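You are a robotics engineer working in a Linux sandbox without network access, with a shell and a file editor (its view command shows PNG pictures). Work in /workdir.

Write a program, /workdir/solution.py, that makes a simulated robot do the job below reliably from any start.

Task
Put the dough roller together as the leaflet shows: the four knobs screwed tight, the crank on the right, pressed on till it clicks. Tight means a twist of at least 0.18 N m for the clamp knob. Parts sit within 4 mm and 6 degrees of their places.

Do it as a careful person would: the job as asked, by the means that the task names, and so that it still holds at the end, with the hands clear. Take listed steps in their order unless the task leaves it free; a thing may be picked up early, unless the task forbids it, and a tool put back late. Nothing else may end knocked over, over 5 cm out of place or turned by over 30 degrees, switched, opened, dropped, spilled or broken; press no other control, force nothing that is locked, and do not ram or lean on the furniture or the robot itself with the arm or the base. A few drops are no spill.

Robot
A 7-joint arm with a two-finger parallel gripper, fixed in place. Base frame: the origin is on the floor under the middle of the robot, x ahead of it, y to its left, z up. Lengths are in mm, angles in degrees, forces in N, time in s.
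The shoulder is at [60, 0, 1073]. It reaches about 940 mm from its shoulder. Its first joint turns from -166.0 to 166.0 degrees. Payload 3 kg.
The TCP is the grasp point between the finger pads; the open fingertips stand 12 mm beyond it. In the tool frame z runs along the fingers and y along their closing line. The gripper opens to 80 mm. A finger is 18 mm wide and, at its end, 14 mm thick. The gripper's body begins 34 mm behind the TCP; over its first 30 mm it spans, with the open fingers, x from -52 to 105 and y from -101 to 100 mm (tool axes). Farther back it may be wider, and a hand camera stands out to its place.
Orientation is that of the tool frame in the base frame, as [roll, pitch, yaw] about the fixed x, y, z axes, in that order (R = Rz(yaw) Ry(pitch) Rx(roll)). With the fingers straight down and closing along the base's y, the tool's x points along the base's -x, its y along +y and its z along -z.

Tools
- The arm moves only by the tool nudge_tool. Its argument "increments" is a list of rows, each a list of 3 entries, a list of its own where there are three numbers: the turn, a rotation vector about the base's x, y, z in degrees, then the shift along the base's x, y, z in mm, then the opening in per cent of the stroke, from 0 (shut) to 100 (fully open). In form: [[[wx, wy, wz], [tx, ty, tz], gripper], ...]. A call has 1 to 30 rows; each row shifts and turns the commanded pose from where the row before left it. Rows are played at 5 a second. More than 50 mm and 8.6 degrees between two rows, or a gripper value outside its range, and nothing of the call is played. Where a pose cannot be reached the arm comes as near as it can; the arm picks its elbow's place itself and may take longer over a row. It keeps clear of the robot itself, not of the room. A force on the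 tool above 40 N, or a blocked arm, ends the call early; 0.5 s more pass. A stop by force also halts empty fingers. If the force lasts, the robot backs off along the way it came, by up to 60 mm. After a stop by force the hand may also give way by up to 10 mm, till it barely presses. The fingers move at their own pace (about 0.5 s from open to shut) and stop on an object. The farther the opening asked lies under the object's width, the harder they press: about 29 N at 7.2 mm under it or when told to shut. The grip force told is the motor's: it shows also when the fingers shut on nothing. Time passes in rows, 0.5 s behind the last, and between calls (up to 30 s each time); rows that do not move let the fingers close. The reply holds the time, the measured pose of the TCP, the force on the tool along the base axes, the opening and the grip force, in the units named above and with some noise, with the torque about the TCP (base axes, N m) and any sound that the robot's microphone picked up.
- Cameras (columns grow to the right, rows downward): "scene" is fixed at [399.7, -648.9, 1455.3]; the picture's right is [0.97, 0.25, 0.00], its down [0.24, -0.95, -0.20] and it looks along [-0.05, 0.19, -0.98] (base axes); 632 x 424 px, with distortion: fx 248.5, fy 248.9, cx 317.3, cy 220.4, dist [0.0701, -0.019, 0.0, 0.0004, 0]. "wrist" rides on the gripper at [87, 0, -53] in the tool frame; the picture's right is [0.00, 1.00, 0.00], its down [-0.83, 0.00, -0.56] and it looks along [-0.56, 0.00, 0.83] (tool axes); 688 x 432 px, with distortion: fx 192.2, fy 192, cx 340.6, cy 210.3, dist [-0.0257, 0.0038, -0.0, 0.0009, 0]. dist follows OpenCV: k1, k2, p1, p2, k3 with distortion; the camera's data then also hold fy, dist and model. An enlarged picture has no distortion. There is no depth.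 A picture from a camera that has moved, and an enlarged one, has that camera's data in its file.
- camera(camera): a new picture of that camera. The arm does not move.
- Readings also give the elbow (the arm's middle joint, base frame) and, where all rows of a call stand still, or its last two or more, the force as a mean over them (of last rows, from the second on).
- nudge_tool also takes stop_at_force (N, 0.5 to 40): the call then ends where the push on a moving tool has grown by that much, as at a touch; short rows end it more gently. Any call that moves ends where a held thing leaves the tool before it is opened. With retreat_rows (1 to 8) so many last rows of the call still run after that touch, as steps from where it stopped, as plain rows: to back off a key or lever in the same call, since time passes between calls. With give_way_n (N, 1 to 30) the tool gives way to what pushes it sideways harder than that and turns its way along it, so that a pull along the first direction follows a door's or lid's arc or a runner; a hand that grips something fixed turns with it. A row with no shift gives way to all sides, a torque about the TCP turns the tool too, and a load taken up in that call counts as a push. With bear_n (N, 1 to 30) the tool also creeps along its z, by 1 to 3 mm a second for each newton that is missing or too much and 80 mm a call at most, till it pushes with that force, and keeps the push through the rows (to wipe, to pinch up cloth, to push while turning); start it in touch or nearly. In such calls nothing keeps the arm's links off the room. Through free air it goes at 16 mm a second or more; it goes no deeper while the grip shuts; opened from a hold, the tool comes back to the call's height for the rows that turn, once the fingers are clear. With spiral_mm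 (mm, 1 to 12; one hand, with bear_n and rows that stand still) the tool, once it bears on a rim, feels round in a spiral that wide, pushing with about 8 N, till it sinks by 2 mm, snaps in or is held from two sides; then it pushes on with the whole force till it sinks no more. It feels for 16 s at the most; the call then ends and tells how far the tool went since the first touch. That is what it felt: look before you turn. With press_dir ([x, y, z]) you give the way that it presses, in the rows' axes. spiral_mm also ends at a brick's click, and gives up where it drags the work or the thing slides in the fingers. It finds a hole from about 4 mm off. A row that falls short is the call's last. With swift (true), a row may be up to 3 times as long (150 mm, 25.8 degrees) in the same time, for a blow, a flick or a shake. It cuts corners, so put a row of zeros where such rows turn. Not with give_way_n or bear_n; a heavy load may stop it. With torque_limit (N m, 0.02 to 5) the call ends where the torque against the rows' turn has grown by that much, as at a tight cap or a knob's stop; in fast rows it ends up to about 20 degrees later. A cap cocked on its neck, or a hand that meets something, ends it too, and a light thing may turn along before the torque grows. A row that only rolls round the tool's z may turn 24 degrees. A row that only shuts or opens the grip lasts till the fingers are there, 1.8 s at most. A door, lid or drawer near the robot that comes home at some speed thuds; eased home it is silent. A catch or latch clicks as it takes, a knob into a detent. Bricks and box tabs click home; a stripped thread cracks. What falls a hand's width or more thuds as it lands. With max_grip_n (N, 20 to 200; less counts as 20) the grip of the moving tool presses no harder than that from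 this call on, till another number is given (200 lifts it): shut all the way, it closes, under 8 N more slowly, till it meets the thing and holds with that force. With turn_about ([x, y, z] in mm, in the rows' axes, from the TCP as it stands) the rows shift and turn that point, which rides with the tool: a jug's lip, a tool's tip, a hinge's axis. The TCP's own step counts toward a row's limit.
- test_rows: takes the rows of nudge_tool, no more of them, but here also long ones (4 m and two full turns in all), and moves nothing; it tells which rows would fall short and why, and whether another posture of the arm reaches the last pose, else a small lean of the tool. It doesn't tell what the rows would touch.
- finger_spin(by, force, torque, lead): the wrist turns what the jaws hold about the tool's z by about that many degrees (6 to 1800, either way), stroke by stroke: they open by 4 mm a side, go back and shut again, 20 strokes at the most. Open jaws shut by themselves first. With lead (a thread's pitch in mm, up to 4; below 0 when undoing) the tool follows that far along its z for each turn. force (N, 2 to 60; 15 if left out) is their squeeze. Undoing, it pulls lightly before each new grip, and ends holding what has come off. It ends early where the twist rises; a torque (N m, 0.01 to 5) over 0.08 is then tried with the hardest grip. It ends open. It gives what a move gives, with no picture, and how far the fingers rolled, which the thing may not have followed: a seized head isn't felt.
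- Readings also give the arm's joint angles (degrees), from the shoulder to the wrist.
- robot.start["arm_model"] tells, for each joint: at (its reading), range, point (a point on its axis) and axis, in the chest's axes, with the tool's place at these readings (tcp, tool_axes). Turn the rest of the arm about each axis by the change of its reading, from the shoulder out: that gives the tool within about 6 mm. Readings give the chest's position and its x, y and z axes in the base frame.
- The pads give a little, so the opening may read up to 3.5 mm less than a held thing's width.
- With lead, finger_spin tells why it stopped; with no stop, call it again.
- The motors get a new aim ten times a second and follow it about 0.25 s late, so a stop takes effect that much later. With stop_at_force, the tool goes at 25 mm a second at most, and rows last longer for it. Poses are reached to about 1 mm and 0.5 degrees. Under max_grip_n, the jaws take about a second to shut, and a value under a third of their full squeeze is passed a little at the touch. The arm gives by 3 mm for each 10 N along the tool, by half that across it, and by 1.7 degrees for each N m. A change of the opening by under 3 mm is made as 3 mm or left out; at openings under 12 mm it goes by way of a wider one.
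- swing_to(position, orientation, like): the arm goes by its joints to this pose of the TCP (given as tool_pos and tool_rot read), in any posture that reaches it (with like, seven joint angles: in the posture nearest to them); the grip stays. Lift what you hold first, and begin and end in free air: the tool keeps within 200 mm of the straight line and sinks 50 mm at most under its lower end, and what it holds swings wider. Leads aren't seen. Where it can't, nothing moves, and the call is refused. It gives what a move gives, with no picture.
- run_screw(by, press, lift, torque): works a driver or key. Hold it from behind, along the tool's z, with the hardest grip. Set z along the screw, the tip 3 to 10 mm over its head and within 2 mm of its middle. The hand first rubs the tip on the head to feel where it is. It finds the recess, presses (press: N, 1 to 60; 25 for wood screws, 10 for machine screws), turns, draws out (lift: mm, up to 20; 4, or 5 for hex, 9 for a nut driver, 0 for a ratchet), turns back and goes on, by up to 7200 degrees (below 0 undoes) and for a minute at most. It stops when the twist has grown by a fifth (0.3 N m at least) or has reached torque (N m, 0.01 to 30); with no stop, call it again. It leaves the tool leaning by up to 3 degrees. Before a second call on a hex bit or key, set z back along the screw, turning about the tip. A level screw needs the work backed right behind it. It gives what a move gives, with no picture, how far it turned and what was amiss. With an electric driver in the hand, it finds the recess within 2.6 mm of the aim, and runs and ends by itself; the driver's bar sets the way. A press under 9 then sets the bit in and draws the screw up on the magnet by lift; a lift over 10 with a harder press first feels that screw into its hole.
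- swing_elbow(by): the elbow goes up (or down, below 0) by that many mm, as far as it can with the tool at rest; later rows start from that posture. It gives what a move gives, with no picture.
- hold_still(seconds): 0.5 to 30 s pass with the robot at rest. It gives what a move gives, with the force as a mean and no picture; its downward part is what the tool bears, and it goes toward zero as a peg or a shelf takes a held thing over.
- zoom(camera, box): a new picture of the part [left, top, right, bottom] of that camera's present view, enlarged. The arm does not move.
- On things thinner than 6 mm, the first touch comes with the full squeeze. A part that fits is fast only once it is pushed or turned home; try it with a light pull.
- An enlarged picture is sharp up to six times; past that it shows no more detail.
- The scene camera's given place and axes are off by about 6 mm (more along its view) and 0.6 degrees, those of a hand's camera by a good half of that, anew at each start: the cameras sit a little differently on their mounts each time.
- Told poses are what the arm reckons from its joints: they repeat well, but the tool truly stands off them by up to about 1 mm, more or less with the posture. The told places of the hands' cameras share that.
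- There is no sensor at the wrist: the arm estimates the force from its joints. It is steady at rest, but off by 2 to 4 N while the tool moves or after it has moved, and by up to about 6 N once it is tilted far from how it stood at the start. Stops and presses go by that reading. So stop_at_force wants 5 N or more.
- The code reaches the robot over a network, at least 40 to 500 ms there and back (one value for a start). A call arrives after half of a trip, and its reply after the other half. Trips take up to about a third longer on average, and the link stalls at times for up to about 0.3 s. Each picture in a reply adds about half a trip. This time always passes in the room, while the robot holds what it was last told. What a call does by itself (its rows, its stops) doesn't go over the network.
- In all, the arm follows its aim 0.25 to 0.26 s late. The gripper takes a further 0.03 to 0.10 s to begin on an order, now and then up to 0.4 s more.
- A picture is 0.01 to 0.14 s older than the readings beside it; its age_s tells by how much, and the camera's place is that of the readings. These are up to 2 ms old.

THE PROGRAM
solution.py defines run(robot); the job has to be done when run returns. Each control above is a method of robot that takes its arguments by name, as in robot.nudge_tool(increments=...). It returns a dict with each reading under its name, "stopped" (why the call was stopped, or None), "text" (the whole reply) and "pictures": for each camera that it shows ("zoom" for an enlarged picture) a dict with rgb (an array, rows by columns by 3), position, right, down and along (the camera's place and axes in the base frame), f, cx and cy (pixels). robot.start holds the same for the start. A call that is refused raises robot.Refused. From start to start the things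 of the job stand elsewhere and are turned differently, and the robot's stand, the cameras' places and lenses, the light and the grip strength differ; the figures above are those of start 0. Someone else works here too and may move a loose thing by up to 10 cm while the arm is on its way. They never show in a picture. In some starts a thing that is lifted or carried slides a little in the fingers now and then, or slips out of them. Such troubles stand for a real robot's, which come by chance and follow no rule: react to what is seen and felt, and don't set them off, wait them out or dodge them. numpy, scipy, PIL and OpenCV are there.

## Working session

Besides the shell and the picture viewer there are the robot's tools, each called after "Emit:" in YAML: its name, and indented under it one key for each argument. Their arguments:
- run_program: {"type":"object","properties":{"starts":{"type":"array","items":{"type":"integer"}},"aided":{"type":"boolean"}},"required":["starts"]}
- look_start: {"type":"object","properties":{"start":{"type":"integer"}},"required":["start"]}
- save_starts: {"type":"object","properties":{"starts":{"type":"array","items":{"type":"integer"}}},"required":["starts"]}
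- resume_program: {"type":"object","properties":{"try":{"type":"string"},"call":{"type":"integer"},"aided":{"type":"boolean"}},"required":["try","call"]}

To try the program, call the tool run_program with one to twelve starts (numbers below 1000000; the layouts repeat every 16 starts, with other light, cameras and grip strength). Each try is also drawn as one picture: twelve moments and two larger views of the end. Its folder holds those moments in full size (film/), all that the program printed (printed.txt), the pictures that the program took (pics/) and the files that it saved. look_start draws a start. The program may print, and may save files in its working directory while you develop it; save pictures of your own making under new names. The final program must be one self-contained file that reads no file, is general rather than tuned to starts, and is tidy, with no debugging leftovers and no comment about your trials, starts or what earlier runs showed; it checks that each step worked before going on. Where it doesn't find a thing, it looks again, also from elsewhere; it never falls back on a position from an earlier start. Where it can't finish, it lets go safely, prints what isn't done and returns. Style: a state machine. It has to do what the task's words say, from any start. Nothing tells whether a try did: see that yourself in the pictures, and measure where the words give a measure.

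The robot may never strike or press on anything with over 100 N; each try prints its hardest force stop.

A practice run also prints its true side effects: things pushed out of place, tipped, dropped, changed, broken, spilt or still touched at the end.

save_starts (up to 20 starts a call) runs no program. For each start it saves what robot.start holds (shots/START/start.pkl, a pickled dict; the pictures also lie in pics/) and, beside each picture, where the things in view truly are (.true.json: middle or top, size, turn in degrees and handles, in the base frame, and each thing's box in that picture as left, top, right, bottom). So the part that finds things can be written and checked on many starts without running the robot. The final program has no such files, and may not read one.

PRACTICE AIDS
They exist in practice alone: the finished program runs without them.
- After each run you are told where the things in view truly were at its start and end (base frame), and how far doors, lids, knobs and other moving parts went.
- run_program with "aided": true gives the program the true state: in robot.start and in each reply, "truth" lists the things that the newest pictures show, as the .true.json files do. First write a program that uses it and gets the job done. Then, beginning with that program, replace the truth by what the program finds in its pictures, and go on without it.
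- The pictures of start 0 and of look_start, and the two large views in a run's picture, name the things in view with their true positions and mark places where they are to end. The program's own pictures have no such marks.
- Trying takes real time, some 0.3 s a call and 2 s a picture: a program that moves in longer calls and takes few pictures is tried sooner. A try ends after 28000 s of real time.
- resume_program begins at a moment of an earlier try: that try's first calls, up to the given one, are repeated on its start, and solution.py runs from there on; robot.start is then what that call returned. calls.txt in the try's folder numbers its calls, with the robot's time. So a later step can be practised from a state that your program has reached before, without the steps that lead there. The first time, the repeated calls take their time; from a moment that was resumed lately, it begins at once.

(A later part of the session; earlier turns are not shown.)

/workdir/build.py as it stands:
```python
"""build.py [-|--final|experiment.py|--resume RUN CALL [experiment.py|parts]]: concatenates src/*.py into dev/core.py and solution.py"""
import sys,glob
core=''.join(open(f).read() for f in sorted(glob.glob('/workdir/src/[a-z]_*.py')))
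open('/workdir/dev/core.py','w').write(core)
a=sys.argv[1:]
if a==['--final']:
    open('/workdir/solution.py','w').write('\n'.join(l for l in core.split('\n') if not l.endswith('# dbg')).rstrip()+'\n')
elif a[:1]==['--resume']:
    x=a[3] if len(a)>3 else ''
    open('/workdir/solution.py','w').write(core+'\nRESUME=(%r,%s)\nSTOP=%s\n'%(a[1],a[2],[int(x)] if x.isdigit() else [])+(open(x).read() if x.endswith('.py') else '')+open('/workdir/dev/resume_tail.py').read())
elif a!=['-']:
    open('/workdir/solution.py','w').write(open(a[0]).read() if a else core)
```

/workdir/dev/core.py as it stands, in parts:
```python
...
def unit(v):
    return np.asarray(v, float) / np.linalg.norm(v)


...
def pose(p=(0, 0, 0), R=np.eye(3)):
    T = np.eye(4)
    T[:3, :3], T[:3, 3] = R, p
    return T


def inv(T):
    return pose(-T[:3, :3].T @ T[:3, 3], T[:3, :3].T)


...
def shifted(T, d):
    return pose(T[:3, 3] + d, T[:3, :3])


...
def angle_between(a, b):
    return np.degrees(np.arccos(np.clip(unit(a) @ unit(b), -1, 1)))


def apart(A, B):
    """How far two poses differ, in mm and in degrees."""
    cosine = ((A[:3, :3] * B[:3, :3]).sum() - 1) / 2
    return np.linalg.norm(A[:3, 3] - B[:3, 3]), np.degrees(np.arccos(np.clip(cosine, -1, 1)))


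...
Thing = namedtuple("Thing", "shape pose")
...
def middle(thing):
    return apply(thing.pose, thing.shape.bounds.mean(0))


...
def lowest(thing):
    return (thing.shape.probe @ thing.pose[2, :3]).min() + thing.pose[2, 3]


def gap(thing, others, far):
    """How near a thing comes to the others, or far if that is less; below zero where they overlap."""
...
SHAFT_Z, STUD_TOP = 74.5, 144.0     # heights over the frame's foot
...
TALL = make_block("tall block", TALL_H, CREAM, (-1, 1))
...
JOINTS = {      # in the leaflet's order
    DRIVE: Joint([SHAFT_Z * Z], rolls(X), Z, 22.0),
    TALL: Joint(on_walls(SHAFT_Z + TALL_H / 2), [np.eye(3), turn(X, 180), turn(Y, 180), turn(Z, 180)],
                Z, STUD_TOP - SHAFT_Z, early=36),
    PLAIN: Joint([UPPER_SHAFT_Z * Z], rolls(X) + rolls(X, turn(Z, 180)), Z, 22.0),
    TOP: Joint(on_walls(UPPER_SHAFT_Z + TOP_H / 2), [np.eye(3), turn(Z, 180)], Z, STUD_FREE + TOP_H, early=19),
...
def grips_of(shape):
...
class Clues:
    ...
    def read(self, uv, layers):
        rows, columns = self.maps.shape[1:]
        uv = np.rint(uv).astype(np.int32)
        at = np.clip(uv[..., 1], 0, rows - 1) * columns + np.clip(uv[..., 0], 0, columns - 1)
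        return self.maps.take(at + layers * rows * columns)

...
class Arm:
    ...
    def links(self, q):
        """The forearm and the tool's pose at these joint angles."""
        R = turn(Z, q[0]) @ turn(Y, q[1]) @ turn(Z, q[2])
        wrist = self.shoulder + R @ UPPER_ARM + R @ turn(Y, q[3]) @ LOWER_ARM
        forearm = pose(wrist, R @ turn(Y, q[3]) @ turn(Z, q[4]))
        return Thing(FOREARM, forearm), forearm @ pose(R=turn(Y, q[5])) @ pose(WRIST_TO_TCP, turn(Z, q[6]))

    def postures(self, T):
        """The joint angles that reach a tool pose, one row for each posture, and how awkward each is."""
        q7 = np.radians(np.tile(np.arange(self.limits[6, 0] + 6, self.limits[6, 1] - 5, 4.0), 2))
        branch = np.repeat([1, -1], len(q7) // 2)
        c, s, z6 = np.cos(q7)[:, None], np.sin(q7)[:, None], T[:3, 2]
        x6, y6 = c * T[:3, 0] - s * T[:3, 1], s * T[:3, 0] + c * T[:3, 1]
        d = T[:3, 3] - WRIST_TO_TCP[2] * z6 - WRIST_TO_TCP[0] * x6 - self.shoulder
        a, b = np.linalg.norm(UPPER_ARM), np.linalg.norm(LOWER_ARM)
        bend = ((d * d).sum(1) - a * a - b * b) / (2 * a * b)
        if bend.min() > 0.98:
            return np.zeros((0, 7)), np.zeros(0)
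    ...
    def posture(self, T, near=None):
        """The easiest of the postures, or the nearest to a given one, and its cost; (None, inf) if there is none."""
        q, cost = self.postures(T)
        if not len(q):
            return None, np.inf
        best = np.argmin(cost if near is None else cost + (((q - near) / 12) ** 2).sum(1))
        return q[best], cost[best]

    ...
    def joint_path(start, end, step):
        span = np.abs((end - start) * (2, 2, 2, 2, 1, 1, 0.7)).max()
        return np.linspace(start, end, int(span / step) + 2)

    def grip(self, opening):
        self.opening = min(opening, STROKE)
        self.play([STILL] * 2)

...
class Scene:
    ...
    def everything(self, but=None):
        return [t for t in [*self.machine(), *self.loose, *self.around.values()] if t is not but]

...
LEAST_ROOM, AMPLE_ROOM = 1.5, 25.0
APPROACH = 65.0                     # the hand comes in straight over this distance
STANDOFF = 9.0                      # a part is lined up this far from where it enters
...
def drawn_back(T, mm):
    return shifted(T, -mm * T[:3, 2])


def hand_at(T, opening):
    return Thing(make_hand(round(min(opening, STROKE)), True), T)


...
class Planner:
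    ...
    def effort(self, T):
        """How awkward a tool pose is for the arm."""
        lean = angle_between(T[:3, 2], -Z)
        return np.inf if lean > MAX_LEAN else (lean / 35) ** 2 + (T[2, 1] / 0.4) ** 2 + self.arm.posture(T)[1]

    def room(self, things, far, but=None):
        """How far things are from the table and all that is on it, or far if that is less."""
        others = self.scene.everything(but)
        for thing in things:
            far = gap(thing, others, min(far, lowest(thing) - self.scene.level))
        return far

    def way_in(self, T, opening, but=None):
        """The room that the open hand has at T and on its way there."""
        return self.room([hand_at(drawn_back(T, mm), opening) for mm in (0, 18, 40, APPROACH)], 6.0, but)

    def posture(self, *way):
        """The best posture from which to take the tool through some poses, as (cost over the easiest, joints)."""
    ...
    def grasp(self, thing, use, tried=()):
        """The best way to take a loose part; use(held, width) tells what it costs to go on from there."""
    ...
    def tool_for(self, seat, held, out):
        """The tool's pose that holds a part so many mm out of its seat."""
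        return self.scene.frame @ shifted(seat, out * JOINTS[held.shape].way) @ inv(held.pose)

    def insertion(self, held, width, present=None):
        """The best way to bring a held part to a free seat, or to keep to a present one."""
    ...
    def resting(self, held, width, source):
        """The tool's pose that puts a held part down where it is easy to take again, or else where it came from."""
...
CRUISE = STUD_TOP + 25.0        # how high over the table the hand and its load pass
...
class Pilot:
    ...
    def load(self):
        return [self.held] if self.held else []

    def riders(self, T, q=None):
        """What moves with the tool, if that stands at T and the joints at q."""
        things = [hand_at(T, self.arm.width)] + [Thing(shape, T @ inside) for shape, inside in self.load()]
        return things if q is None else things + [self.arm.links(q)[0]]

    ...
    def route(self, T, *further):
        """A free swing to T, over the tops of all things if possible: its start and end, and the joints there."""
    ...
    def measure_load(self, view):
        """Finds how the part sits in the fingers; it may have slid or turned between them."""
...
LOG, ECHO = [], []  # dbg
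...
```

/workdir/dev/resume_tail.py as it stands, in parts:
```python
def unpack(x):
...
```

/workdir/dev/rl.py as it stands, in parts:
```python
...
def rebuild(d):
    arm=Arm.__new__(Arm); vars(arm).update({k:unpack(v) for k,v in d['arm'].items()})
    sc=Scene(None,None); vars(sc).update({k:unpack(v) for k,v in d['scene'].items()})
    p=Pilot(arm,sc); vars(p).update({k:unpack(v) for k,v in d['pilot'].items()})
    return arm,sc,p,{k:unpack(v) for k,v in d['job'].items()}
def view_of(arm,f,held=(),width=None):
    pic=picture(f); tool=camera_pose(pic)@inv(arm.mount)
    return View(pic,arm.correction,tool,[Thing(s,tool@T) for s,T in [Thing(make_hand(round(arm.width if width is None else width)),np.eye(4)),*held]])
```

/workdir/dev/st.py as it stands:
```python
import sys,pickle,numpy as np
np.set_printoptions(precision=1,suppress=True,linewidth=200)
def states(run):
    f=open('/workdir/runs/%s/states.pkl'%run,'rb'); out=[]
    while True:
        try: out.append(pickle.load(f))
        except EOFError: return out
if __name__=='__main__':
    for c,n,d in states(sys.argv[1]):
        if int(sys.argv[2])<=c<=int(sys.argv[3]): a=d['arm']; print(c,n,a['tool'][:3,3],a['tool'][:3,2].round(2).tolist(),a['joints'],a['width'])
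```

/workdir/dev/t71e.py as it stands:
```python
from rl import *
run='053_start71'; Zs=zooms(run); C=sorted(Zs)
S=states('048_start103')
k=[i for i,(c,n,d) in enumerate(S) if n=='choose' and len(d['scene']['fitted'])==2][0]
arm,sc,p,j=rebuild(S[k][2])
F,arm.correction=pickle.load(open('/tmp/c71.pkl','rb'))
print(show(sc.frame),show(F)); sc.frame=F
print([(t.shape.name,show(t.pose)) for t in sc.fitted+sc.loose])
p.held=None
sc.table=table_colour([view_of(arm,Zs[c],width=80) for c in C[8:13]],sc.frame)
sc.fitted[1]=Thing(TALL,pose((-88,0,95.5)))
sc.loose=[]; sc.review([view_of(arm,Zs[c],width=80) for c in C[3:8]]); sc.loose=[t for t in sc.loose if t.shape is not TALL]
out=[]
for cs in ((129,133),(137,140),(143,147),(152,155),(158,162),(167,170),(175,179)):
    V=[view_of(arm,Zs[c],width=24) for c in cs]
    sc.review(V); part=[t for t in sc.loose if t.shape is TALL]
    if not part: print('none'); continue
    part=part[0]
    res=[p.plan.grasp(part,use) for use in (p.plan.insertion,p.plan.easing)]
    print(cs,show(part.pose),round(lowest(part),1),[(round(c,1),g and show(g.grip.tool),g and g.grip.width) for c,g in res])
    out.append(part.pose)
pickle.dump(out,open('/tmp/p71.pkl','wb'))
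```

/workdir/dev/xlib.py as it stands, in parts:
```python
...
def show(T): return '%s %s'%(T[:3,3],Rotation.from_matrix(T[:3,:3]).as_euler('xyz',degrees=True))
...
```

```bash
cd /workdir/dev && python3 - <<'E'
s=open('t71e.py').read().split("out=[]")[0]
s+='''
part=Thing(TALL,pickle.load(open('/tmp/p71.pkl','rb'))[0]); sc.loose.append(part)
plan=p.plan; floor=max(sc.level,lowest(part))
for g in grips_of(TALL):
    T=part.pose@g.tool
    if T[2,2]<-0.4 and lowest(hand_at(T,g.width+7))>floor+LEAST_ROOM and T[:3,2]@unit((T[:3,3]-arm.shoulder)*(1,1,0))>0.1:
        q,c=arm.postures(T)
        print(show(T),g.width,g.cost,len(q),round(plan.effort(T),1),round(plan.way_in(T,g.width+7,part),1),round(gap(hand_at(T,g.width+7),[part],6),1),plan.posture(drawn_back(T,APPROACH),T)[0] if len(q) else '')
'''
open('t71f.py','w').write(s)
E
python3 t71f.py | tail -n +3
```

```text
[ 485.7 -746.6  756.5] [-179.6  -15.3  -52. ] 76 1.8 0 inf 3.2 2.1 
[ 485.7 -746.6  756.5] [179.6  15.3 128. ] 76 1.8 0 inf 3.2 2.1 
[ 483.9 -744.2  756.3] [-179.6  -30.3  -52.1] 76 1.8 9 1.0 2.1 2.1 inf
[ 483.9 -744.2  756.3] [179.6  30.3 127.9] 76 1.8 12 0.9 -3.0 2.1 3.02930555122797
[ 481.5 -741.2  755.9] [-179.5  -45.3  -52.3] 76 1.8 13 1.8 1.8 2.1 inf
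[ 483.7 -751.5  756. ] [-179.6  -44.6 -142.2] 42.0 2.3 0 inf -0.9 3.6 
```

```bash
cd /workdir/dev && python3 - <<'E'
s=open('t71f.py').read()
s+='''
        for qq,cc in zip(q,c):
            q2=arm.posture(drawn_back(T,APPROACH),qq)[0]
            f=arm.links(qq)[0]
            print('     ',qq.round(),round(cc,1),'low',round(lowest(f)-sc.level),'room',round(plan.room([f],30.)),[t.shape.name for t in sc.everything() if gap(f,[t],30.)<10], None if q2 is None else (q2.round(), round(plan.room([arm.links(q2)[0]],30.))))
'''
open('t71g.py','w').write(s)
E
python3 t71g.py | tail -n +3 | cut -c1-200
```

```text
[ 485.7 -746.6  756.5] [-179.6  -15.3  -52. ] 76 1.8 0 inf 3.2 2.1 
[ 485.7 -746.6  756.5] [179.6  15.3 128. ] 76 1.8 0 inf 3.2 2.1 
[ 483.9 -744.2  756.3] [-179.6  -30.3  -52.1] 76 1.8 9 1.0 2.1 2.1 inf
      [ -57.   77.   -6.   52.   22.   23. -203.] 2.0 low 91 room -10 ['frame', 'tall block'] (array([ -60.,   60.,   -0.,   74.,   17.,   16., -203.]), 29)
      [ -60.   76.   -1.   52.   14.   22. -199.] 1.3 low 92 room -17 ['frame', 'tall block'] (array([ -63.,   60.,    3.,   75.,   10.,   16., -199.]), 25)
      [ -63.   76.    4.   53.    5.   22. -195.] 0.7 low 92 room -17 ['frame', 'tall block'] (array([ -65.,   60.,    6.,   75.,    4.,   15., -195.]), 21)
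      [ -65.   77.    9.   53.   -3.   21. -191.] 0.4 low 93 room -11 ['frame', 'tall block'] (array([ -68.,   60.,    9.,   75.,   -2.,   15., -191.]), 18)
      [ -68.   77.   13.   52.  -12.   22. -187.] 0.3 low 95 room -12 ['frame', 'tall block'] (array([ -70.,   61.,   12.,   75.,   -9.,   16., -187.]), 16)
      [ -71.   78.   18.   52.  -20.   23. -183.] 0.4 low 96 room -6 ['frame', 'tall block'] (array([ -75.,   62.,   18.,   74.,  -22.,   17., -179.]), 9)
      [ -74.   79.   24.   51.  -30.   24. -179.] 0.5 low 98 room -6 ['frame', 'tall block'] (array([ -78.,   63.,   22.,   74.,  -29.,   18., -175.]), 13)
      [ -78.   82.   31.   50.  -41.   26. -175.] 0.9 low 94 room -1 ['frame', 'tall block'] (array([ -84.,   66.,   31.,   72.,  -45.,   22., -167.]), 19)
      [ -82.   85.   41.   49.  -54.   30. -171.] 1.5 low 90 room 6 ['frame', 'tall block'] (array([ -88.,   69.,   38.,   71.,  -55.,   25., -163.]), 24)
[ 483.9 -744.2  756.3] [179.6  30.3 127.9] 76 1.8 12 0.9 -3.0 2.1 3.02930555122797
      [-44.  82. -32.  48.  58.  31. -35.] 1.2 low 92 room 6 ['frame'] (array([-41.,  65., -27.,  71.,  57.,  26., -43.]), 30)
      [-49.  79. -20.  50.  43.  27. -31.] 0.6 low 92 room 1 ['frame'] (array([-46.,  63., -19.,  72.,  47.,  22., -39.]), 30)
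      [-53.  77. -12.  51.  32.  24. -27.] 0.4 low 92 room -4 ['frame', 'tall block'] (array([-54.,  61.,  -8.,  73.,  31.,  18., -31.]), 30)
      [-57.  77.  -6.  52.  22.  23. -23.] 0.3 low 91 room -10 ['frame', 'tall block'] (array([-57.,  60.,  -4.,  74.,  24.,  17., -27.]), 30)
      [-60.  76.  -1.  52.  14.  22. -19.] 0.2 low 92 room -17 ['frame', 'tall block'] (array([-60.,  60.,  -0.,  74.,  17.,  16., -23.]), 29)
      [-63.  76.   4.  53.   5.  22. -15.] 0.2 low 92 room -17 ['frame', 'tall block'] (array([-65.,  60.,   6.,  75.,   4.,  15., -15.]), 21)
      [-65.  77.   9.  53.  -3.  21. -11.] 0.2 low 93 room -11 ['frame', 'tall block'] (array([-68.,  60.,   9.,  75.,  -2.,  15., -11.]), 18)
      [-68.  77.  13.  52. -12.  22.  -7.] 0.2 low 95 room -12 ['frame', 'tall block'] (array([-70.,  61.,  12.,  75.,  -9.,  16.,  -7.]), 16)
      [-71.  78.  18.  52. -20.  23.  -3.] 0.4 low 96 room -6 ['frame', 'tall block'] (array([-75.,  62.,  18.,  74., -22.,  17.,   1.]), 9)
      [-74.  79.  24.  51. -30.  24.   1.] 0.5 low 98 room -6 ['frame', 'tall block'] (array([-78.,  63.,  22.,  74., -29.,  18.,   5.]), 13)
      [-78.  82.  31.  50. -41.  26.   5.] 0.9 low 94 room -1 ['frame', 'tall block'] (array([-84.,  66.,  31.,  72., -45.,  22.,  13.]), 19)
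      [-82.  85.  41.  49. -54.  30.   9.] 1.5 low 90 room 6 ['frame', 'tall block'] (array([-88.,  69.,  38.,  71., -55.,  25.,  17.]), 24)
[ 481.5 -741.2  755.9] [-179.5  -45.3  -52.3] 76 1.8 13 1.8 1.8 2.1 inf
      [ -68.   76.   14.   62.    5.   -2. -203.] 1.8 low 38 room -34 ['frame', 'drive roller', 'tall block', 'top block'] (array([ -73.,   62.,   16.,   86.,   -0.,  -10., -199.]), -29)
      [ -69.   77.   14.   62.   -0.   -2. -199.] 1.2 low 38 room -32 ['frame', 'drive roller', 'tall block', 'top block'] (array([ -73.,   62.,   15.,   85.,   -4.,  -10., -195.]), -24)
      [ -70.   77.   15.   62.   -5.   -2. -195.] 0.7 low 39 room -29 ['frame', 'drive roller', 'tall block', 'top block'] (array([ -73.,   62.,   14.,   85.,   -8.,  -10., -191.]), -19)
      [ -71.   77.   15.   62.  -10.   -2. -191.] 0.3 low 40 room -25 ['frame', 'drive roller', 'tall block', 'top block'] (array([ -74.,   62.,   14.,   85.,  -12.,  -10., -187.]), -19)
      [ -71.   77.   16.   62.  -15.   -2. -187.] 0.2 low 42 room -21 ['frame', 'drive roller', 'tall block', 'top block'] (array([ -74.,   62.,   13.,   85.,  -16.,  -10., -183.]), -12)
      [ -72.   78.   16.   61.  -20.   -1. -183.] 0.1 low 44 room -14 ['frame', 'drive roller', 'tall block'] (array([ -74.,   62.,   13.,   84.,  -20.,   -9., -179.]), -11)
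      [ -73.   78.   17.   61.  -25.   -1. -179.] 0.2 low 45 room -12 ['frame', 'drive roller', 'tall block'] (array([ -74.,   62.,   12.,   84.,  -24.,   -9., -175.]), -10)
      [ -74.   79.   18.   60.  -30.   -0. -175.] 0.2 low 40 room -11 ['frame', 'drive roller', 'tall block'] (array([ -74.,   62.,   12.,   83.,  -28.,   -9., -171.]), -5)
      [ -75.   79.   20.   59.  -36.    0. -171.] 0.3 low 34 room -5 ['frame', 'drive roller', 'tall block', 'top block'] (array([ -75.,   63.,   12.,   82.,  -37.,   -9., -163.]), 7)
      [ -77.   80.   22.   58.  -42.    1. -167.] 0.4 low 30 room 0 ['frame', 'drive roller', 'tall block', 'top block'] (array([ -75.,   63.,   12.,   81.,  -41.,   -8., -159.]), 15)
      [ -79.   81.   25.   57.  -49.    3. -163.] 0.5 low 26 room 1 ['drive roller', 'tall block', 'top block'] (array([ -76.,   64.,   12.,   79.,  -50.,   -7., -151.]), 29)
      [ -81.   83.   29.   56.  -58.    5. -159.] 0.8 low 22 room -3 ['top block'] (array([ -79.,   64.,   14.,   77.,  -60.,   -6., -143.]), 29)
      [ -84.   85.   36.   54.  -69.    8. -155.] 1.3 low 19 room -8 ['top block', 'board'] (array([ -83.,   66.,   20.,   75.,  -74.,   -2., -135.]), 28)
[ 483.7 -751.5  756. ] [-179.6  -44.6 -142.2] 42.0 2.3 0 inf -0.9 3.6 
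```

```bash
cd /workdir/dev && sed -i 's/self.limits\[6, 1\] - 5, 4.0), 2))/self.limits[6, 1] - 5, 1.0), 2))/' core.py && python3 t71g.py | tail -n +3 | awk '/^\[/ || $0 !~ /room -/' | cut -c1-200 | head -50; python3 -c "
from rl import *
arm,sc,p,j=rebuild(states('048_start103')[5][2]); print(arm.limits.tolist())"; python3 ../build.py -
```

```text
[ 485.7 -746.6  756.5] [-179.6  -15.3  -52. ] 76 1.8 0 inf 3.2 2.1 
[ 485.7 -746.6  756.5] [179.6  15.3 128. ] 76 1.8 0 inf 3.2 2.1 
[ 483.9 -744.2  756.3] [-179.6  -30.3  -52.1] 76 1.8 35 1.0 2.1 2.1 3.417965386231497
      [ -78.   82.   33.   50.  -44.   27. -174.] 1.0 low 93 room 1 ['frame', 'tall block'] (array([ -84.,   66.,   31.,   72.,  -45.,   22., -167.]), 19)
      [ -79.   83.   36.   49.  -47.   28. -173.] 1.2 low 92 room 2 ['frame', 'tall block'] (array([ -86.,   68.,   34.,   71.,  -50.,   23., -165.]), 22)
      [ -80.   84.   38.   49.  -50.   28. -172.] 1.3 low 91 room 4 ['frame', 'tall block'] (array([ -87.,   68.,   36.,   71.,  -52.,   24., -164.]), 23)
      [ -82.   85.   41.   49.  -54.   30. -171.] 1.5 low 90 room 6 ['frame', 'tall block'] (array([ -90.,   70.,   40.,   71.,  -58.,   26., -162.]), 26)
      [ -83.   86.   45.   48.  -59.   31. -170.] 1.8 low 89 room 8 ['tall block'] (array([ -91.,   71.,   42.,   70.,  -61.,   27., -161.]), 27)
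      [ -84.   88.   49.   48.  -64.   32. -169.] 2.2 low 88 room 10 ['tall block'] (array([ -94.,   74.,   48.,   70.,  -68.,   30., -159.]), 30)
[ 483.9 -744.2  756.3] [179.6  30.3 127.9] 76 1.8 50 0.9 -3.0 2.1 inf
      [-38.  88. -50.  47.  79.  38. -38.] 2.4 low 93 room 9 ['frame'] (array([-31.,  72., -45.,  69.,  78.,  35., -48.]), 30)
      [-41.  85. -41.  47.  69.  34. -37.] 1.8 low 92 room 8 ['frame'] (array([-34.,  69., -39.,  69.,  72.,  32., -47.]), 30)
      [-43.  83. -36.  48.  63.  32. -36.] 1.4 low 92 room 7 ['frame'] (array([-36.,  68., -35.,  70.,  67.,  30., -46.]), 30)
      [-44.  82. -32.  48.  58.  31. -35.] 1.2 low 92 room 6 ['frame'] (array([-40.,  65., -29.,  70.,  60.,  27., -44.]), 30)
      [-46.  81. -28.  49.  54.  29. -34.] 1.0 low 92 room 5 ['frame'] (array([-41.,  65., -27.,  71.,  57.,  26., -43.]), 30)
      [-47.  80. -25.  49.  50.  28. -33.] 0.9 low 92 room 4 ['frame'] (array([-44.,  63., -22.,  71.,  52.,  24., -41.]), 30)
      [-48.  79. -22.  49.  47.  27. -32.] 0.7 low 92 room 3 ['frame'] (array([-45.,  63., -20.,  71.,  49.,  23., -40.]), 30)
      [-49.  79. -20.  50.  43.  27. -31.] 0.6 low 92 room 1 ['frame'] (array([-46.,  63., -19.,  72.,  47.,  22., -39.]), 30)
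      [-50.  78. -18.  50.  40.  26. -30.] 0.6 low 92 room 0 ['frame'] (array([-48.,  62., -16.,  72.,  43.,  21., -37.]), 30)
      [-78.  82.  33.  50. -44.  27.   6.] 1.0 low 93 room 1 ['frame', 'tall block'] (array([-84.,  66.,  31.,  72., -45.,  22.,  13.]), 19)
      [-79.  83.  36.  49. -47.  28.   7.] 1.2 low 92 room 2 ['frame', 'tall block'] (array([-86.,  68.,  34.,  71., -50.,  23.,  15.]), 22)
      [-80.  84.  38.  49. -50.  28.   8.] 1.3 low 91 room 4 ['frame', 'tall block'] (array([-87.,  68.,  36.,  71., -52.,  24.,  16.]), 23)
      [-82.  85.  41.  49. -54.  30.   9.] 1.5 low 90 room 6 ['frame', 'tall block'] (array([-90.,  70.,  40.,  71., -58.,  26.,  18.]), 26)
      [-83.  86.  45.  48. -59.  31.  10.] 1.8 low 89 room 8 ['tall block'] (array([-91.,  71.,  42.,  70., -61.,  27.,  19.]), 27)
      [-84.  88.  49.  48. -64.  32.  11.] 2.2 low 88 room 10 ['tall block'] (array([-94.,  74.,  48.,  70., -68.,  30.,  21.]), 30)
[ 481.5 -741.2  755.9] [-179.5  -45.3  -52.3] 76 1.8 51 1.8 1.8 2.1 inf
      [ -77.   80.   22.   58.  -42.    1. -167.] 0.4 low 30 room 0 ['frame', 'drive roller', 'tall block', 'top block'] (array([ -75.,   63.,   12.,   81.,  -41.,   -8., -159.]), 15)
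      [ -77.   80.   22.   58.  -44.    2. -166.] 0.4 low 29 room 1 ['frame', 'drive roller', 'tall block', 'top block'] (array([ -76.,   63.,   12.,   81.,  -43.,   -8., -157.]), 19)
      [ -78.   81.   23.   58.  -46.    2. -165.] 0.5 low 28 room 3 ['frame', 'drive roller', 'tall block', 'top block'] (array([ -76.,   63.,   12.,   81.,  -44.,   -8., -156.]), 21)
      [ -78.   81.   24.   57.  -48.    2. -164.] 0.5 low 27 room 2 ['frame', 'drive roller', 'tall block', 'top block'] (array([ -76.,   63.,   12.,   80.,  -47.,   -8., -154.]), 25)
      [ -79.   81.   25.   57.  -49.    3. -163.] 0.5 low 26 room 1 ['drive roller', 'tall block', 'top block'] (array([ -76.,   63.,   12.,   80.,  -49.,   -8., -152.]), 28)
      [ -79.   82.   26.   57.  -51.    3. -162.] 0.6 low 25 room 0 ['tall block', 'top block'] (array([ -77.,   64.,   12.,   79.,  -51.,   -7., -150.]), 30)
[ 483.7 -751.5  756. ] [-179.6  -44.6 -142.2] 42.0 2.3 0 inf -0.9 3.6 
[[-164.0, 164.0], [-99.0, 99.0], [-164.0, 164.0], [6.0, 174.0], [-164.0, 164.0], [-33.0, 179.0], [-209.0, 119.0]]
```

```bash
cd /workdir/dev && python3 - <<'E'
s=open('t71e.py').read().split("out=[]")[0]
s+='''
part=Thing(TALL,pickle.load(open('/tmp/p71.pkl','rb'))[0])
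plan=p.plan
g=[g for g in grips_of(TALL) if apart(part.pose@g.tool,pose((483.9,-744.2,756.3),Rotation.from_euler('xyz',[-179.6,-30.3,-52.1],degrees=True).as_matrix()))<(0.3,1) and apart(part.pose@g.tool,pose((483.9,-744.2,756.3),Rotation.from_euler('xyz',[-179.6,-30.3,-52.1],degrees=True).as_matrix()))[1]<2][0]
p.held=Thing(TALL,inv(g.tool)); p.width=76; arm.width=75.5
v=view_of(arm,Zs[191],[p.held]); arm.tool=v.tool; arm.joints=arm.posture(arm.tool,np.array([-88,69,38,71,-55,25,-163.]))[0]
print(arm.joints)
p.measure_load(v); print(core.LOG[-1])
c,ins=plan.insertion(p.held,76); print(c,ins and (show(ins.seat),ins.depth,show(ins.end)))
if ins:
    T=p.plan.tool_for(ins.seat,p.held,JOINTS[TALL].mouth+STANDOFF)
    above = sc.level + STUD_TOP + 40 - min(map(lowest, p.riders(T))); way=shifted(T,above*Z),T,ins.end
else:
    T=p.plan.resting(p.held,76,part.pose)[1]; way=shifted(T,35*Z),T
T=way[0]
goal=plan.posture(*way)[1]; print(show(T),goal)
hang = max(U[2, 3] - min(map(lowest, p.riders(U))) for U in (arm.tool, T))
for rise in (0, 40, 90, 150, 230, -40, -80, -160):
    height = sc.level + CRUISE + hang + rise
    start, end = (shifted(U, max(0, height - U[2, 3]) * Z) for U in (arm.tool, T))
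    first = arm.posture(start, arm.joints)[0] if height > arm.tool[2, 3] else arm.joints
    last = arm.posture(end, goal)[0] if goal is not None else None
    print(rise,first,last, None if first is None or last is None else [round(plan.room(p.riders(arm.links(q)[1], q), 25.)) for q in arm.joint_path(first, last, 10)])
'''
open('t71h.py','w').write(s)
E
python3 t71h.py | tail -n +3
```

```text
[ -85.1   74.5   42.3   58.6  -55.1   32.2 -167. ]
  in hand s0.94/m165/n1 s0.94/m165/n1 moved (0.26 -0.50 -0.78 0.27 -0.41 0.20) w 75.50 
5.280877306275821 ('[88.   0.  95.5] [  0.   0. 180.]', np.int64(0), '[ 580.  -355.6  840. ] [-179.9   59.6   51.5]')
[ 580.  -355.6  993.3] [-179.9   59.6   51.5] [ 31.1  54.7 -66.7  98.2 -10.5  67.2 105. ]
0 [ -86.2   59.3   42.6   63.5  -43.5   40.2 -171. ] [ 31.1  54.7 -66.7  98.2 -10.5  67.2 105. ] [25, 25, 25, 25, 25, 21, -7, -9, -18, -12, -16, -23, -30, -28, -22, -19, -14, -14, -12, -10, 0, 15, 19, 25, 25]
40 [ -87.8   58.3   47.4   61.7  -45.5   45.1 -171. ] [ 31.   51.4 -66.6  97.5 -13.5  69.2 105. ] [25, 25, 25, 25, 25, 25, 5, 0, 1, -15, -16, -27, -28, -17, -12, -12, -8, -9, -5, 1, 16, 17, 25, 25, 25]
90 [ -89.3   58.9   55.3   57.4  -50.2   52.5 -171. ] [ 33.2  49.9 -71.   95.6 -13.3  72.4 101. ] [25, 25, 25, 25, 25, 25, 25, 25, 25, 24, 7, -14, -21, -16, -12, -10, -8, -3, 0, 3, 16, 19, 25, 25, 25, 25, 25]
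150 [ -84.9   56.3   53.    49.   -44.6   59.  -175. ] [ 34.2  47.4 -74.5  91.8 -14.6  76.9  97. ] [25, 25, 25, 25, 25, 25, 25, 25, 25, 25, 25, 25, 3, 2, 7, 14, 20, 25, 25, 25, 25, 25, 25, 25, 25, 25, 25]
230 None [ 32.5  42.4 -74.7  83.7 -19.1  84.3  93. ] None
-40 [ -89.3   65.7   49.2   63.   -54.7   40.1 -167. ] [ 31.1  54.7 -66.7  98.2 -10.5  67.2 105. ] [25, 25, 25, 25, 25, 3, -17, -21, -34, -43, -45, -47, -48, -47, -43, -36, -27, -19, -22, -15, -10, -5, 13, 17, 25, 25]
-80 [ -87.5   68.    45.3   62.4  -53.7   36.4 -167. ] [ 31.1  54.7 -66.7  98.2 -10.5  67.2 105. ] [25, 25, 25, 23, 11, -11, -30, -44, -53, -57, -58, -57, -56, -52, -44, -33, -23, -20, -12, -11, -8, 15, 17, 25, 25]
-160 [ -85.1   74.5   42.3   58.6  -55.1   32.2 -167. ] [ 31.1  54.7 -66.7  98.2 -10.5  67.2 105. ] [25, -3, -15, -26, -38, -56, -71, -82, -87, -87, -85, -82, -77, -70, -59, -47, -33, -16, -12, -10, -7, 18, 18, 25, 25]
```

```bash
cd /workdir && ls runs/0[3-5]*/states.pkl runs/02[6-9]*/states.pkl | cut -d/ -f2 | tr '\n' ' '; cat dev/t_mc.py; cat dev/ed.py
```

```text
026_start16 026_start17 026_start18 026_start19 026_start20 026_start22 026_start23 026_start25 028_start22 029_start22 031_start23 032_start21 032_start24 032_start26 032_start27 032_start28 032_start29 032_start30 032_start31 033_start21 034_start26 035_start26 036_start26 037_start26 038_start26 039_start32 039_start33 039_start34 039_start35 039_start36 039_start37 039_start38 039_start39 046_start49 046_start50 046_start53 046_start54 047_start53 048_start100 048_start101 048_start102 048_start103 048_start104 048_start105 050_start56 050_start59 051_start56 051_start59 052_start56 052_start59 """t_mc.py shape-name n seed: regrasp chains from random rests, with slides"""
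from rl import *
name,n,seed=sys.argv[1],int(sys.argv[2]),int(sys.argv[3]); rng=np.random.default_rng(seed)
shape={s.name.split()[0]:s for s in JOINTS}[name]
runs=[os.path.basename(os.path.dirname(f)) for f in sorted(glob.glob('/workdir/runs/03[29]*/states.pkl'))]
def floor(sc,p):
    b=sc.around.get(BOARD); q=apply(inv(b.pose),p)
    return sc.level+(BOARD_H if abs(q[0])<105 and abs(q[1])<125 else 0)
def settle(sc,t):
    if t.shape is not CRANK:
        axis,angle,*_=min(STANDS[t.shape],key=lambda s:abs(angle_between(t.pose[:3,:3]@s[0],Z)-s[1]))
        a=t.pose[:3,:3]@axis; k=np.cross(Z,a)
        if np.linalg.norm(k)>1e-6: t=Thing(t.shape,about(middle(t),turn(unit(k),angle-angle_between(a,Z)))@t.pose)
    return Thing(t.shape,shifted(t.pose,(floor(sc,middle(t))-lowest(t))*Z))
def label(t):
    k=np.argmax(np.abs(t.pose[2,:3])); return '+-'[int(t.pose[2,k]<0)]+'xyz'[k]
for i in range(n):
    rng=np.random.default_rng(seed*1000+i)
    run=runs[rng.integers(len(runs))]
    S=[s for s in states(run) if s[1]=='pick' and s[2]['job']['shape'][1]==shape.name]
    arm,sc,p,j=rebuild(S[rng.integers(len(S))][2]); P=p.plan
    old=min(sc.loose,key=lambda t:np.linalg.norm(middle(t)-middle(j['part']))); sc.forget(old)
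    R,h,_=shape.rests[i%len(shape.rests)]
    while True:
        t=settle(sc,Thing(shape,pose(middle(old)+rng.uniform(-70,70,3),turn(Z,rng.uniform(0,360))@R)))
        if gap(t,sc.standing(),5)>1 and not overlap(t,sc.around[BOARD],1): break
    out=[]; t0=time.time(); failed=[]
    if len(sys.argv)>4 and i%len(shape.rests)!=int(sys.argv[4]): continue
    for k in range(7):
        sc.loose.append(t); out.append(label(t))
        c,g=P.grasp(t,P.insertion)
        if not g: c,g=P.grasp(t,P.easing)
        if not g: out.append('NOGRASP gap %.0f'%gap(t,sc.standing(t),30)); break
        sc.forget(t); H=inv(g.grip.tool); out.append('(w%d l%.0f)'%(g.grip.width,angle_between((t.pose@g.grip.tool)[:3,2],-Z)))
        if rng.random()<0.3: H=pose(rng.uniform(-7,7,3)*(1,0,1),turn(Y,rng.uniform(-10,10)))@H; out.append('slid')
        held=Thing(shape,H)
        if P.insertion(held,g.grip.width)[1]: out.append('OK'); break
        c,T=P.resting(held,g.grip.width,t.pose); out.append('c%.0f'%c)
        if T is None: out.append('NOPLACE'); break
        t=Thing(shape,T@H); d=lowest(t)-floor(sc,middle(t))
        if d>1: out.append('d%.0f'%d)
        t=settle(sc,t)
    else: out.append('ENDLESS')
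    print(i,name,run[-2:],'%.0fs'%(time.time()-t0),' '.join(out),flush=True)
def sub(f,a,b,n=1):
    f='/workdir/src/'+f if '/' not in f else f
    s=open(f).read(); assert s.count(a)>=1,(f,a)
    if n==1: assert s.count(a)==1,(f,a,s.count(a))
    open(f,'w').write(s.replace(a,b))
def between(f,a,b,new):
    """replaces from the start of a up to the start of b"""
    f='/workdir/src/'+f; s=open(f).read(); i=s.index(a); j=s.index(b,i+1) if b else len(s)
    open(f,'w').write(s[:i]+new+s[j:])
```

```bash
cd /workdir/dev && cat > t_cr.py <<'E'
"""t_cr.py shape: the first grasp of a kind in each layout"""
from rl import *
name=sys.argv[1]; shape={s.name.split()[0]:s for s in JOINTS}[name]
runs=['039_start%d'%k for k in range(32,40)]+['032_start24','048_start105']+['032_start%d'%k for k in range(26,32)]
for run in runs:
    S=[s for s in states(run) if s[1]=='pick' and s[2]['job']['shape'][1]==shape.name]
    if not S: print(run,'none'); continue
    arm,sc,p,j=rebuild(S[0][2]); P=p.plan
    t=min(sc.loose,key=lambda t:np.linalg.norm(middle(t)-middle(j['part'])))
    t0=time.time(); c,g=P.grasp(t,P.insertion); how='direct'
    if not g: c,g=P.grasp(t,P.easing); how='regrip'
    T=t.pose@g.grip.tool
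    print(int(run.split('start')[1])%16,how,'c%.1f'%c,show(g.grip.tool),'w',g.grip.width,g.opening,'tips %.1f'%(lowest(hand_at(T,g.opening))-max(sc.level,lowest(t))),'room %.1f'%P.way_in(T,g.opening,t),'lean %.0f'%angle_between(T[:3,2],-Z),'%.0fs'%(time.time()-t0),flush=True)
E
python3 t_cr.py crank
```

```text
0 direct c1.9 [56.   7.  42.4] [90.  0.  0.] w 56.3 76.3 tips 3.9 room 6.0 lean 3 1s
1 direct c2.1 [56.  6. 34.] [90. 90.  0.] w 20 32 tips 4.7 room 5.2 lean 18 4s
2 direct c1.9 [56.   7.  42.4] [90.  0.  0.] w 56.3 76.3 tips 4.4 room 4.9 lean 2 0s
3 direct c4.1 [56.   7.7 49.1] [-180.  -75.  -90.] w 20 40 tips 4.5 room 4.1 lean 8 1s
4 direct c3.4 [56.  8. 34.] [90. 90.  0.] w 20 27 tips 10.6 room 3.8 lean 14 6s
5 direct c2.3 [56.   7.  42.4] [ -90.    0. -180.] w 56.3 76.3 tips 9.5 room 5.1 lean 4 1s
6 direct c5.0 [54.9  1.1 42.6] [180.  30. 135.] w 20 40 tips 27.5 room 6.0 lean 30 6s
7 regrip c3.3 [56.   6.9 36. ] [  0.  60. -90.] w 20 32 tips 4.6 room 4.5 lean 19 3s
8 direct c2.7 [58.7  9.9 42.4] [ 90.   0. -15.] w 56.3 76.3 tips 12.5 room 5.3 lean 9 1s
048_start105 none
10 direct c5.0 [56.  -1.5 42.6] [180.  30. -90.] w 20 40 tips 27.4 room 6.0 lean 30 6s
11 direct c1.6 [56.  6. 40.] [90. 90.  0.] w 20 27 tips 4.1 room 4.0 lean 1 1s
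12 direct c1.8 [56.   5.8 41.6] [-180.  -75.  -90.] w 20 27 tips 4.0 room 3.8 lean 7 1s
13 direct c2.2 [56.   7.  42.4] [90.  0.  0.] w 56.3 76.3 tips 10.8 room 5.9 lean 7 2s
14 direct c1.9 [56.   7.  42.4] [90.  0.  0.] w 56.3 76.3 tips 4.4 room 5.9 lean 2 0s
15 direct c2.0 [57.6  5.8 34. ] [105.  90.   0.] w 20 32 tips 4.2 room 4.2 lean 14 4s
```

```bash
cd /workdir/dev && cat > t_lin.py <<'E'
from rl import *
for run in ('039_start33','039_start39'):
    S=states(run)
    for i,(c,n,d) in enumerate(S):
        if n=='recover' and S[i-1][1] in ('carry','put_down'):
            arm,sc,p,j=rebuild(S[i-1][2]); q=d['arm']['joints']; P=p.plan
            if S[i-1][1]=='carry':
                ins=unpack(d['job']['insertion']); T=P.tool_for(ins.seat,p.held,JOINTS[p.held.shape].mouth+STANDOFF)
                above = sc.level + STUD_TOP + 40 - min(map(lowest, p.riders(T))); way=shifted(T,above*Z),T,ins.end
            else:
                T=pose((408.3,-653.4,766.6),Rotation.from_euler('xyz',[180,30,115.8],degrees=True).as_matrix()); way=shifted(T,35*Z),T
            start,end,last=p.route(*way); first=arm.posture(start,arm.joints)[0]
            s=(q-first)@(last-first)/((last-first)@(last-first))
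            print(run,S[i-1][1],'s=%.2f'%s,'\n',first,'\n',last,'\n',q,'\n',q-first-s*(last-first), apart(arm.links(q)[1],arm.links(first+s*(last-first))[1]))
E
python3 t_lin.py
```

```text
039_start33 carry s=0.18 
 [56.6 30.   5.2 94.8 -3.2 55.7 69. ] 
 [  54.6   -9.1   12.   146.7    2.8   42.2 -187. ] 
 [ 56.3  23.1   6.4 104.   -2.4  53.3  23.5] 
 [ 0.   0.  -0.  -0.  -0.2 -0.  -0. ] (np.float64(0.5785370741244911), np.float64(0.2599990155972491))
039_start39 carry s=0.01 
 [-56.   34.6  -3.9  87.2   2.6  58.6  85. ] 
 [-39.2  20.3   4.4 107.8  -2.   51.9   5. ] 
 [-54.   34.7  -6.4  87.3   4.2  58.5  84.1] 
 [ 1.8  0.2 -2.6 -0.1  1.7  0.  -0.1] (np.float64(3.0474192651033842), np.float64(1.0998844190176982))
039_start39 put_down s=0.92 
 [-66.4  52.1  -7.1  65.4   5.8  43.9  29. ] 
 [-75.7  33.8  13.4 103.5 -25.7  14.6  21. ] 
 [-68.1  48.5   3.6  98.8 -28.5   3.3  25.9] 
 [  6.8  13.2  -8.2  -1.6  -5.4 -13.7   4.3] (np.float64(129.80392373257007), np.float64(3.882797799526946))
039_start39 carry s=0.02 
 [-68.2  41.6  10.9  72.9  -9.9  67.1  29. ] 
 [-14.9   8.5 -11.9 129.4  -3.1  27.7 -75. ] 
 [-69.2  41.   16.3  74.9 -14.3  66.9  24.6] 
 [-2.1  0.   5.8  0.9 -4.6  0.6 -2.4] (np.float64(26.0114247507094), np.float64(6.764528027601927))
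```

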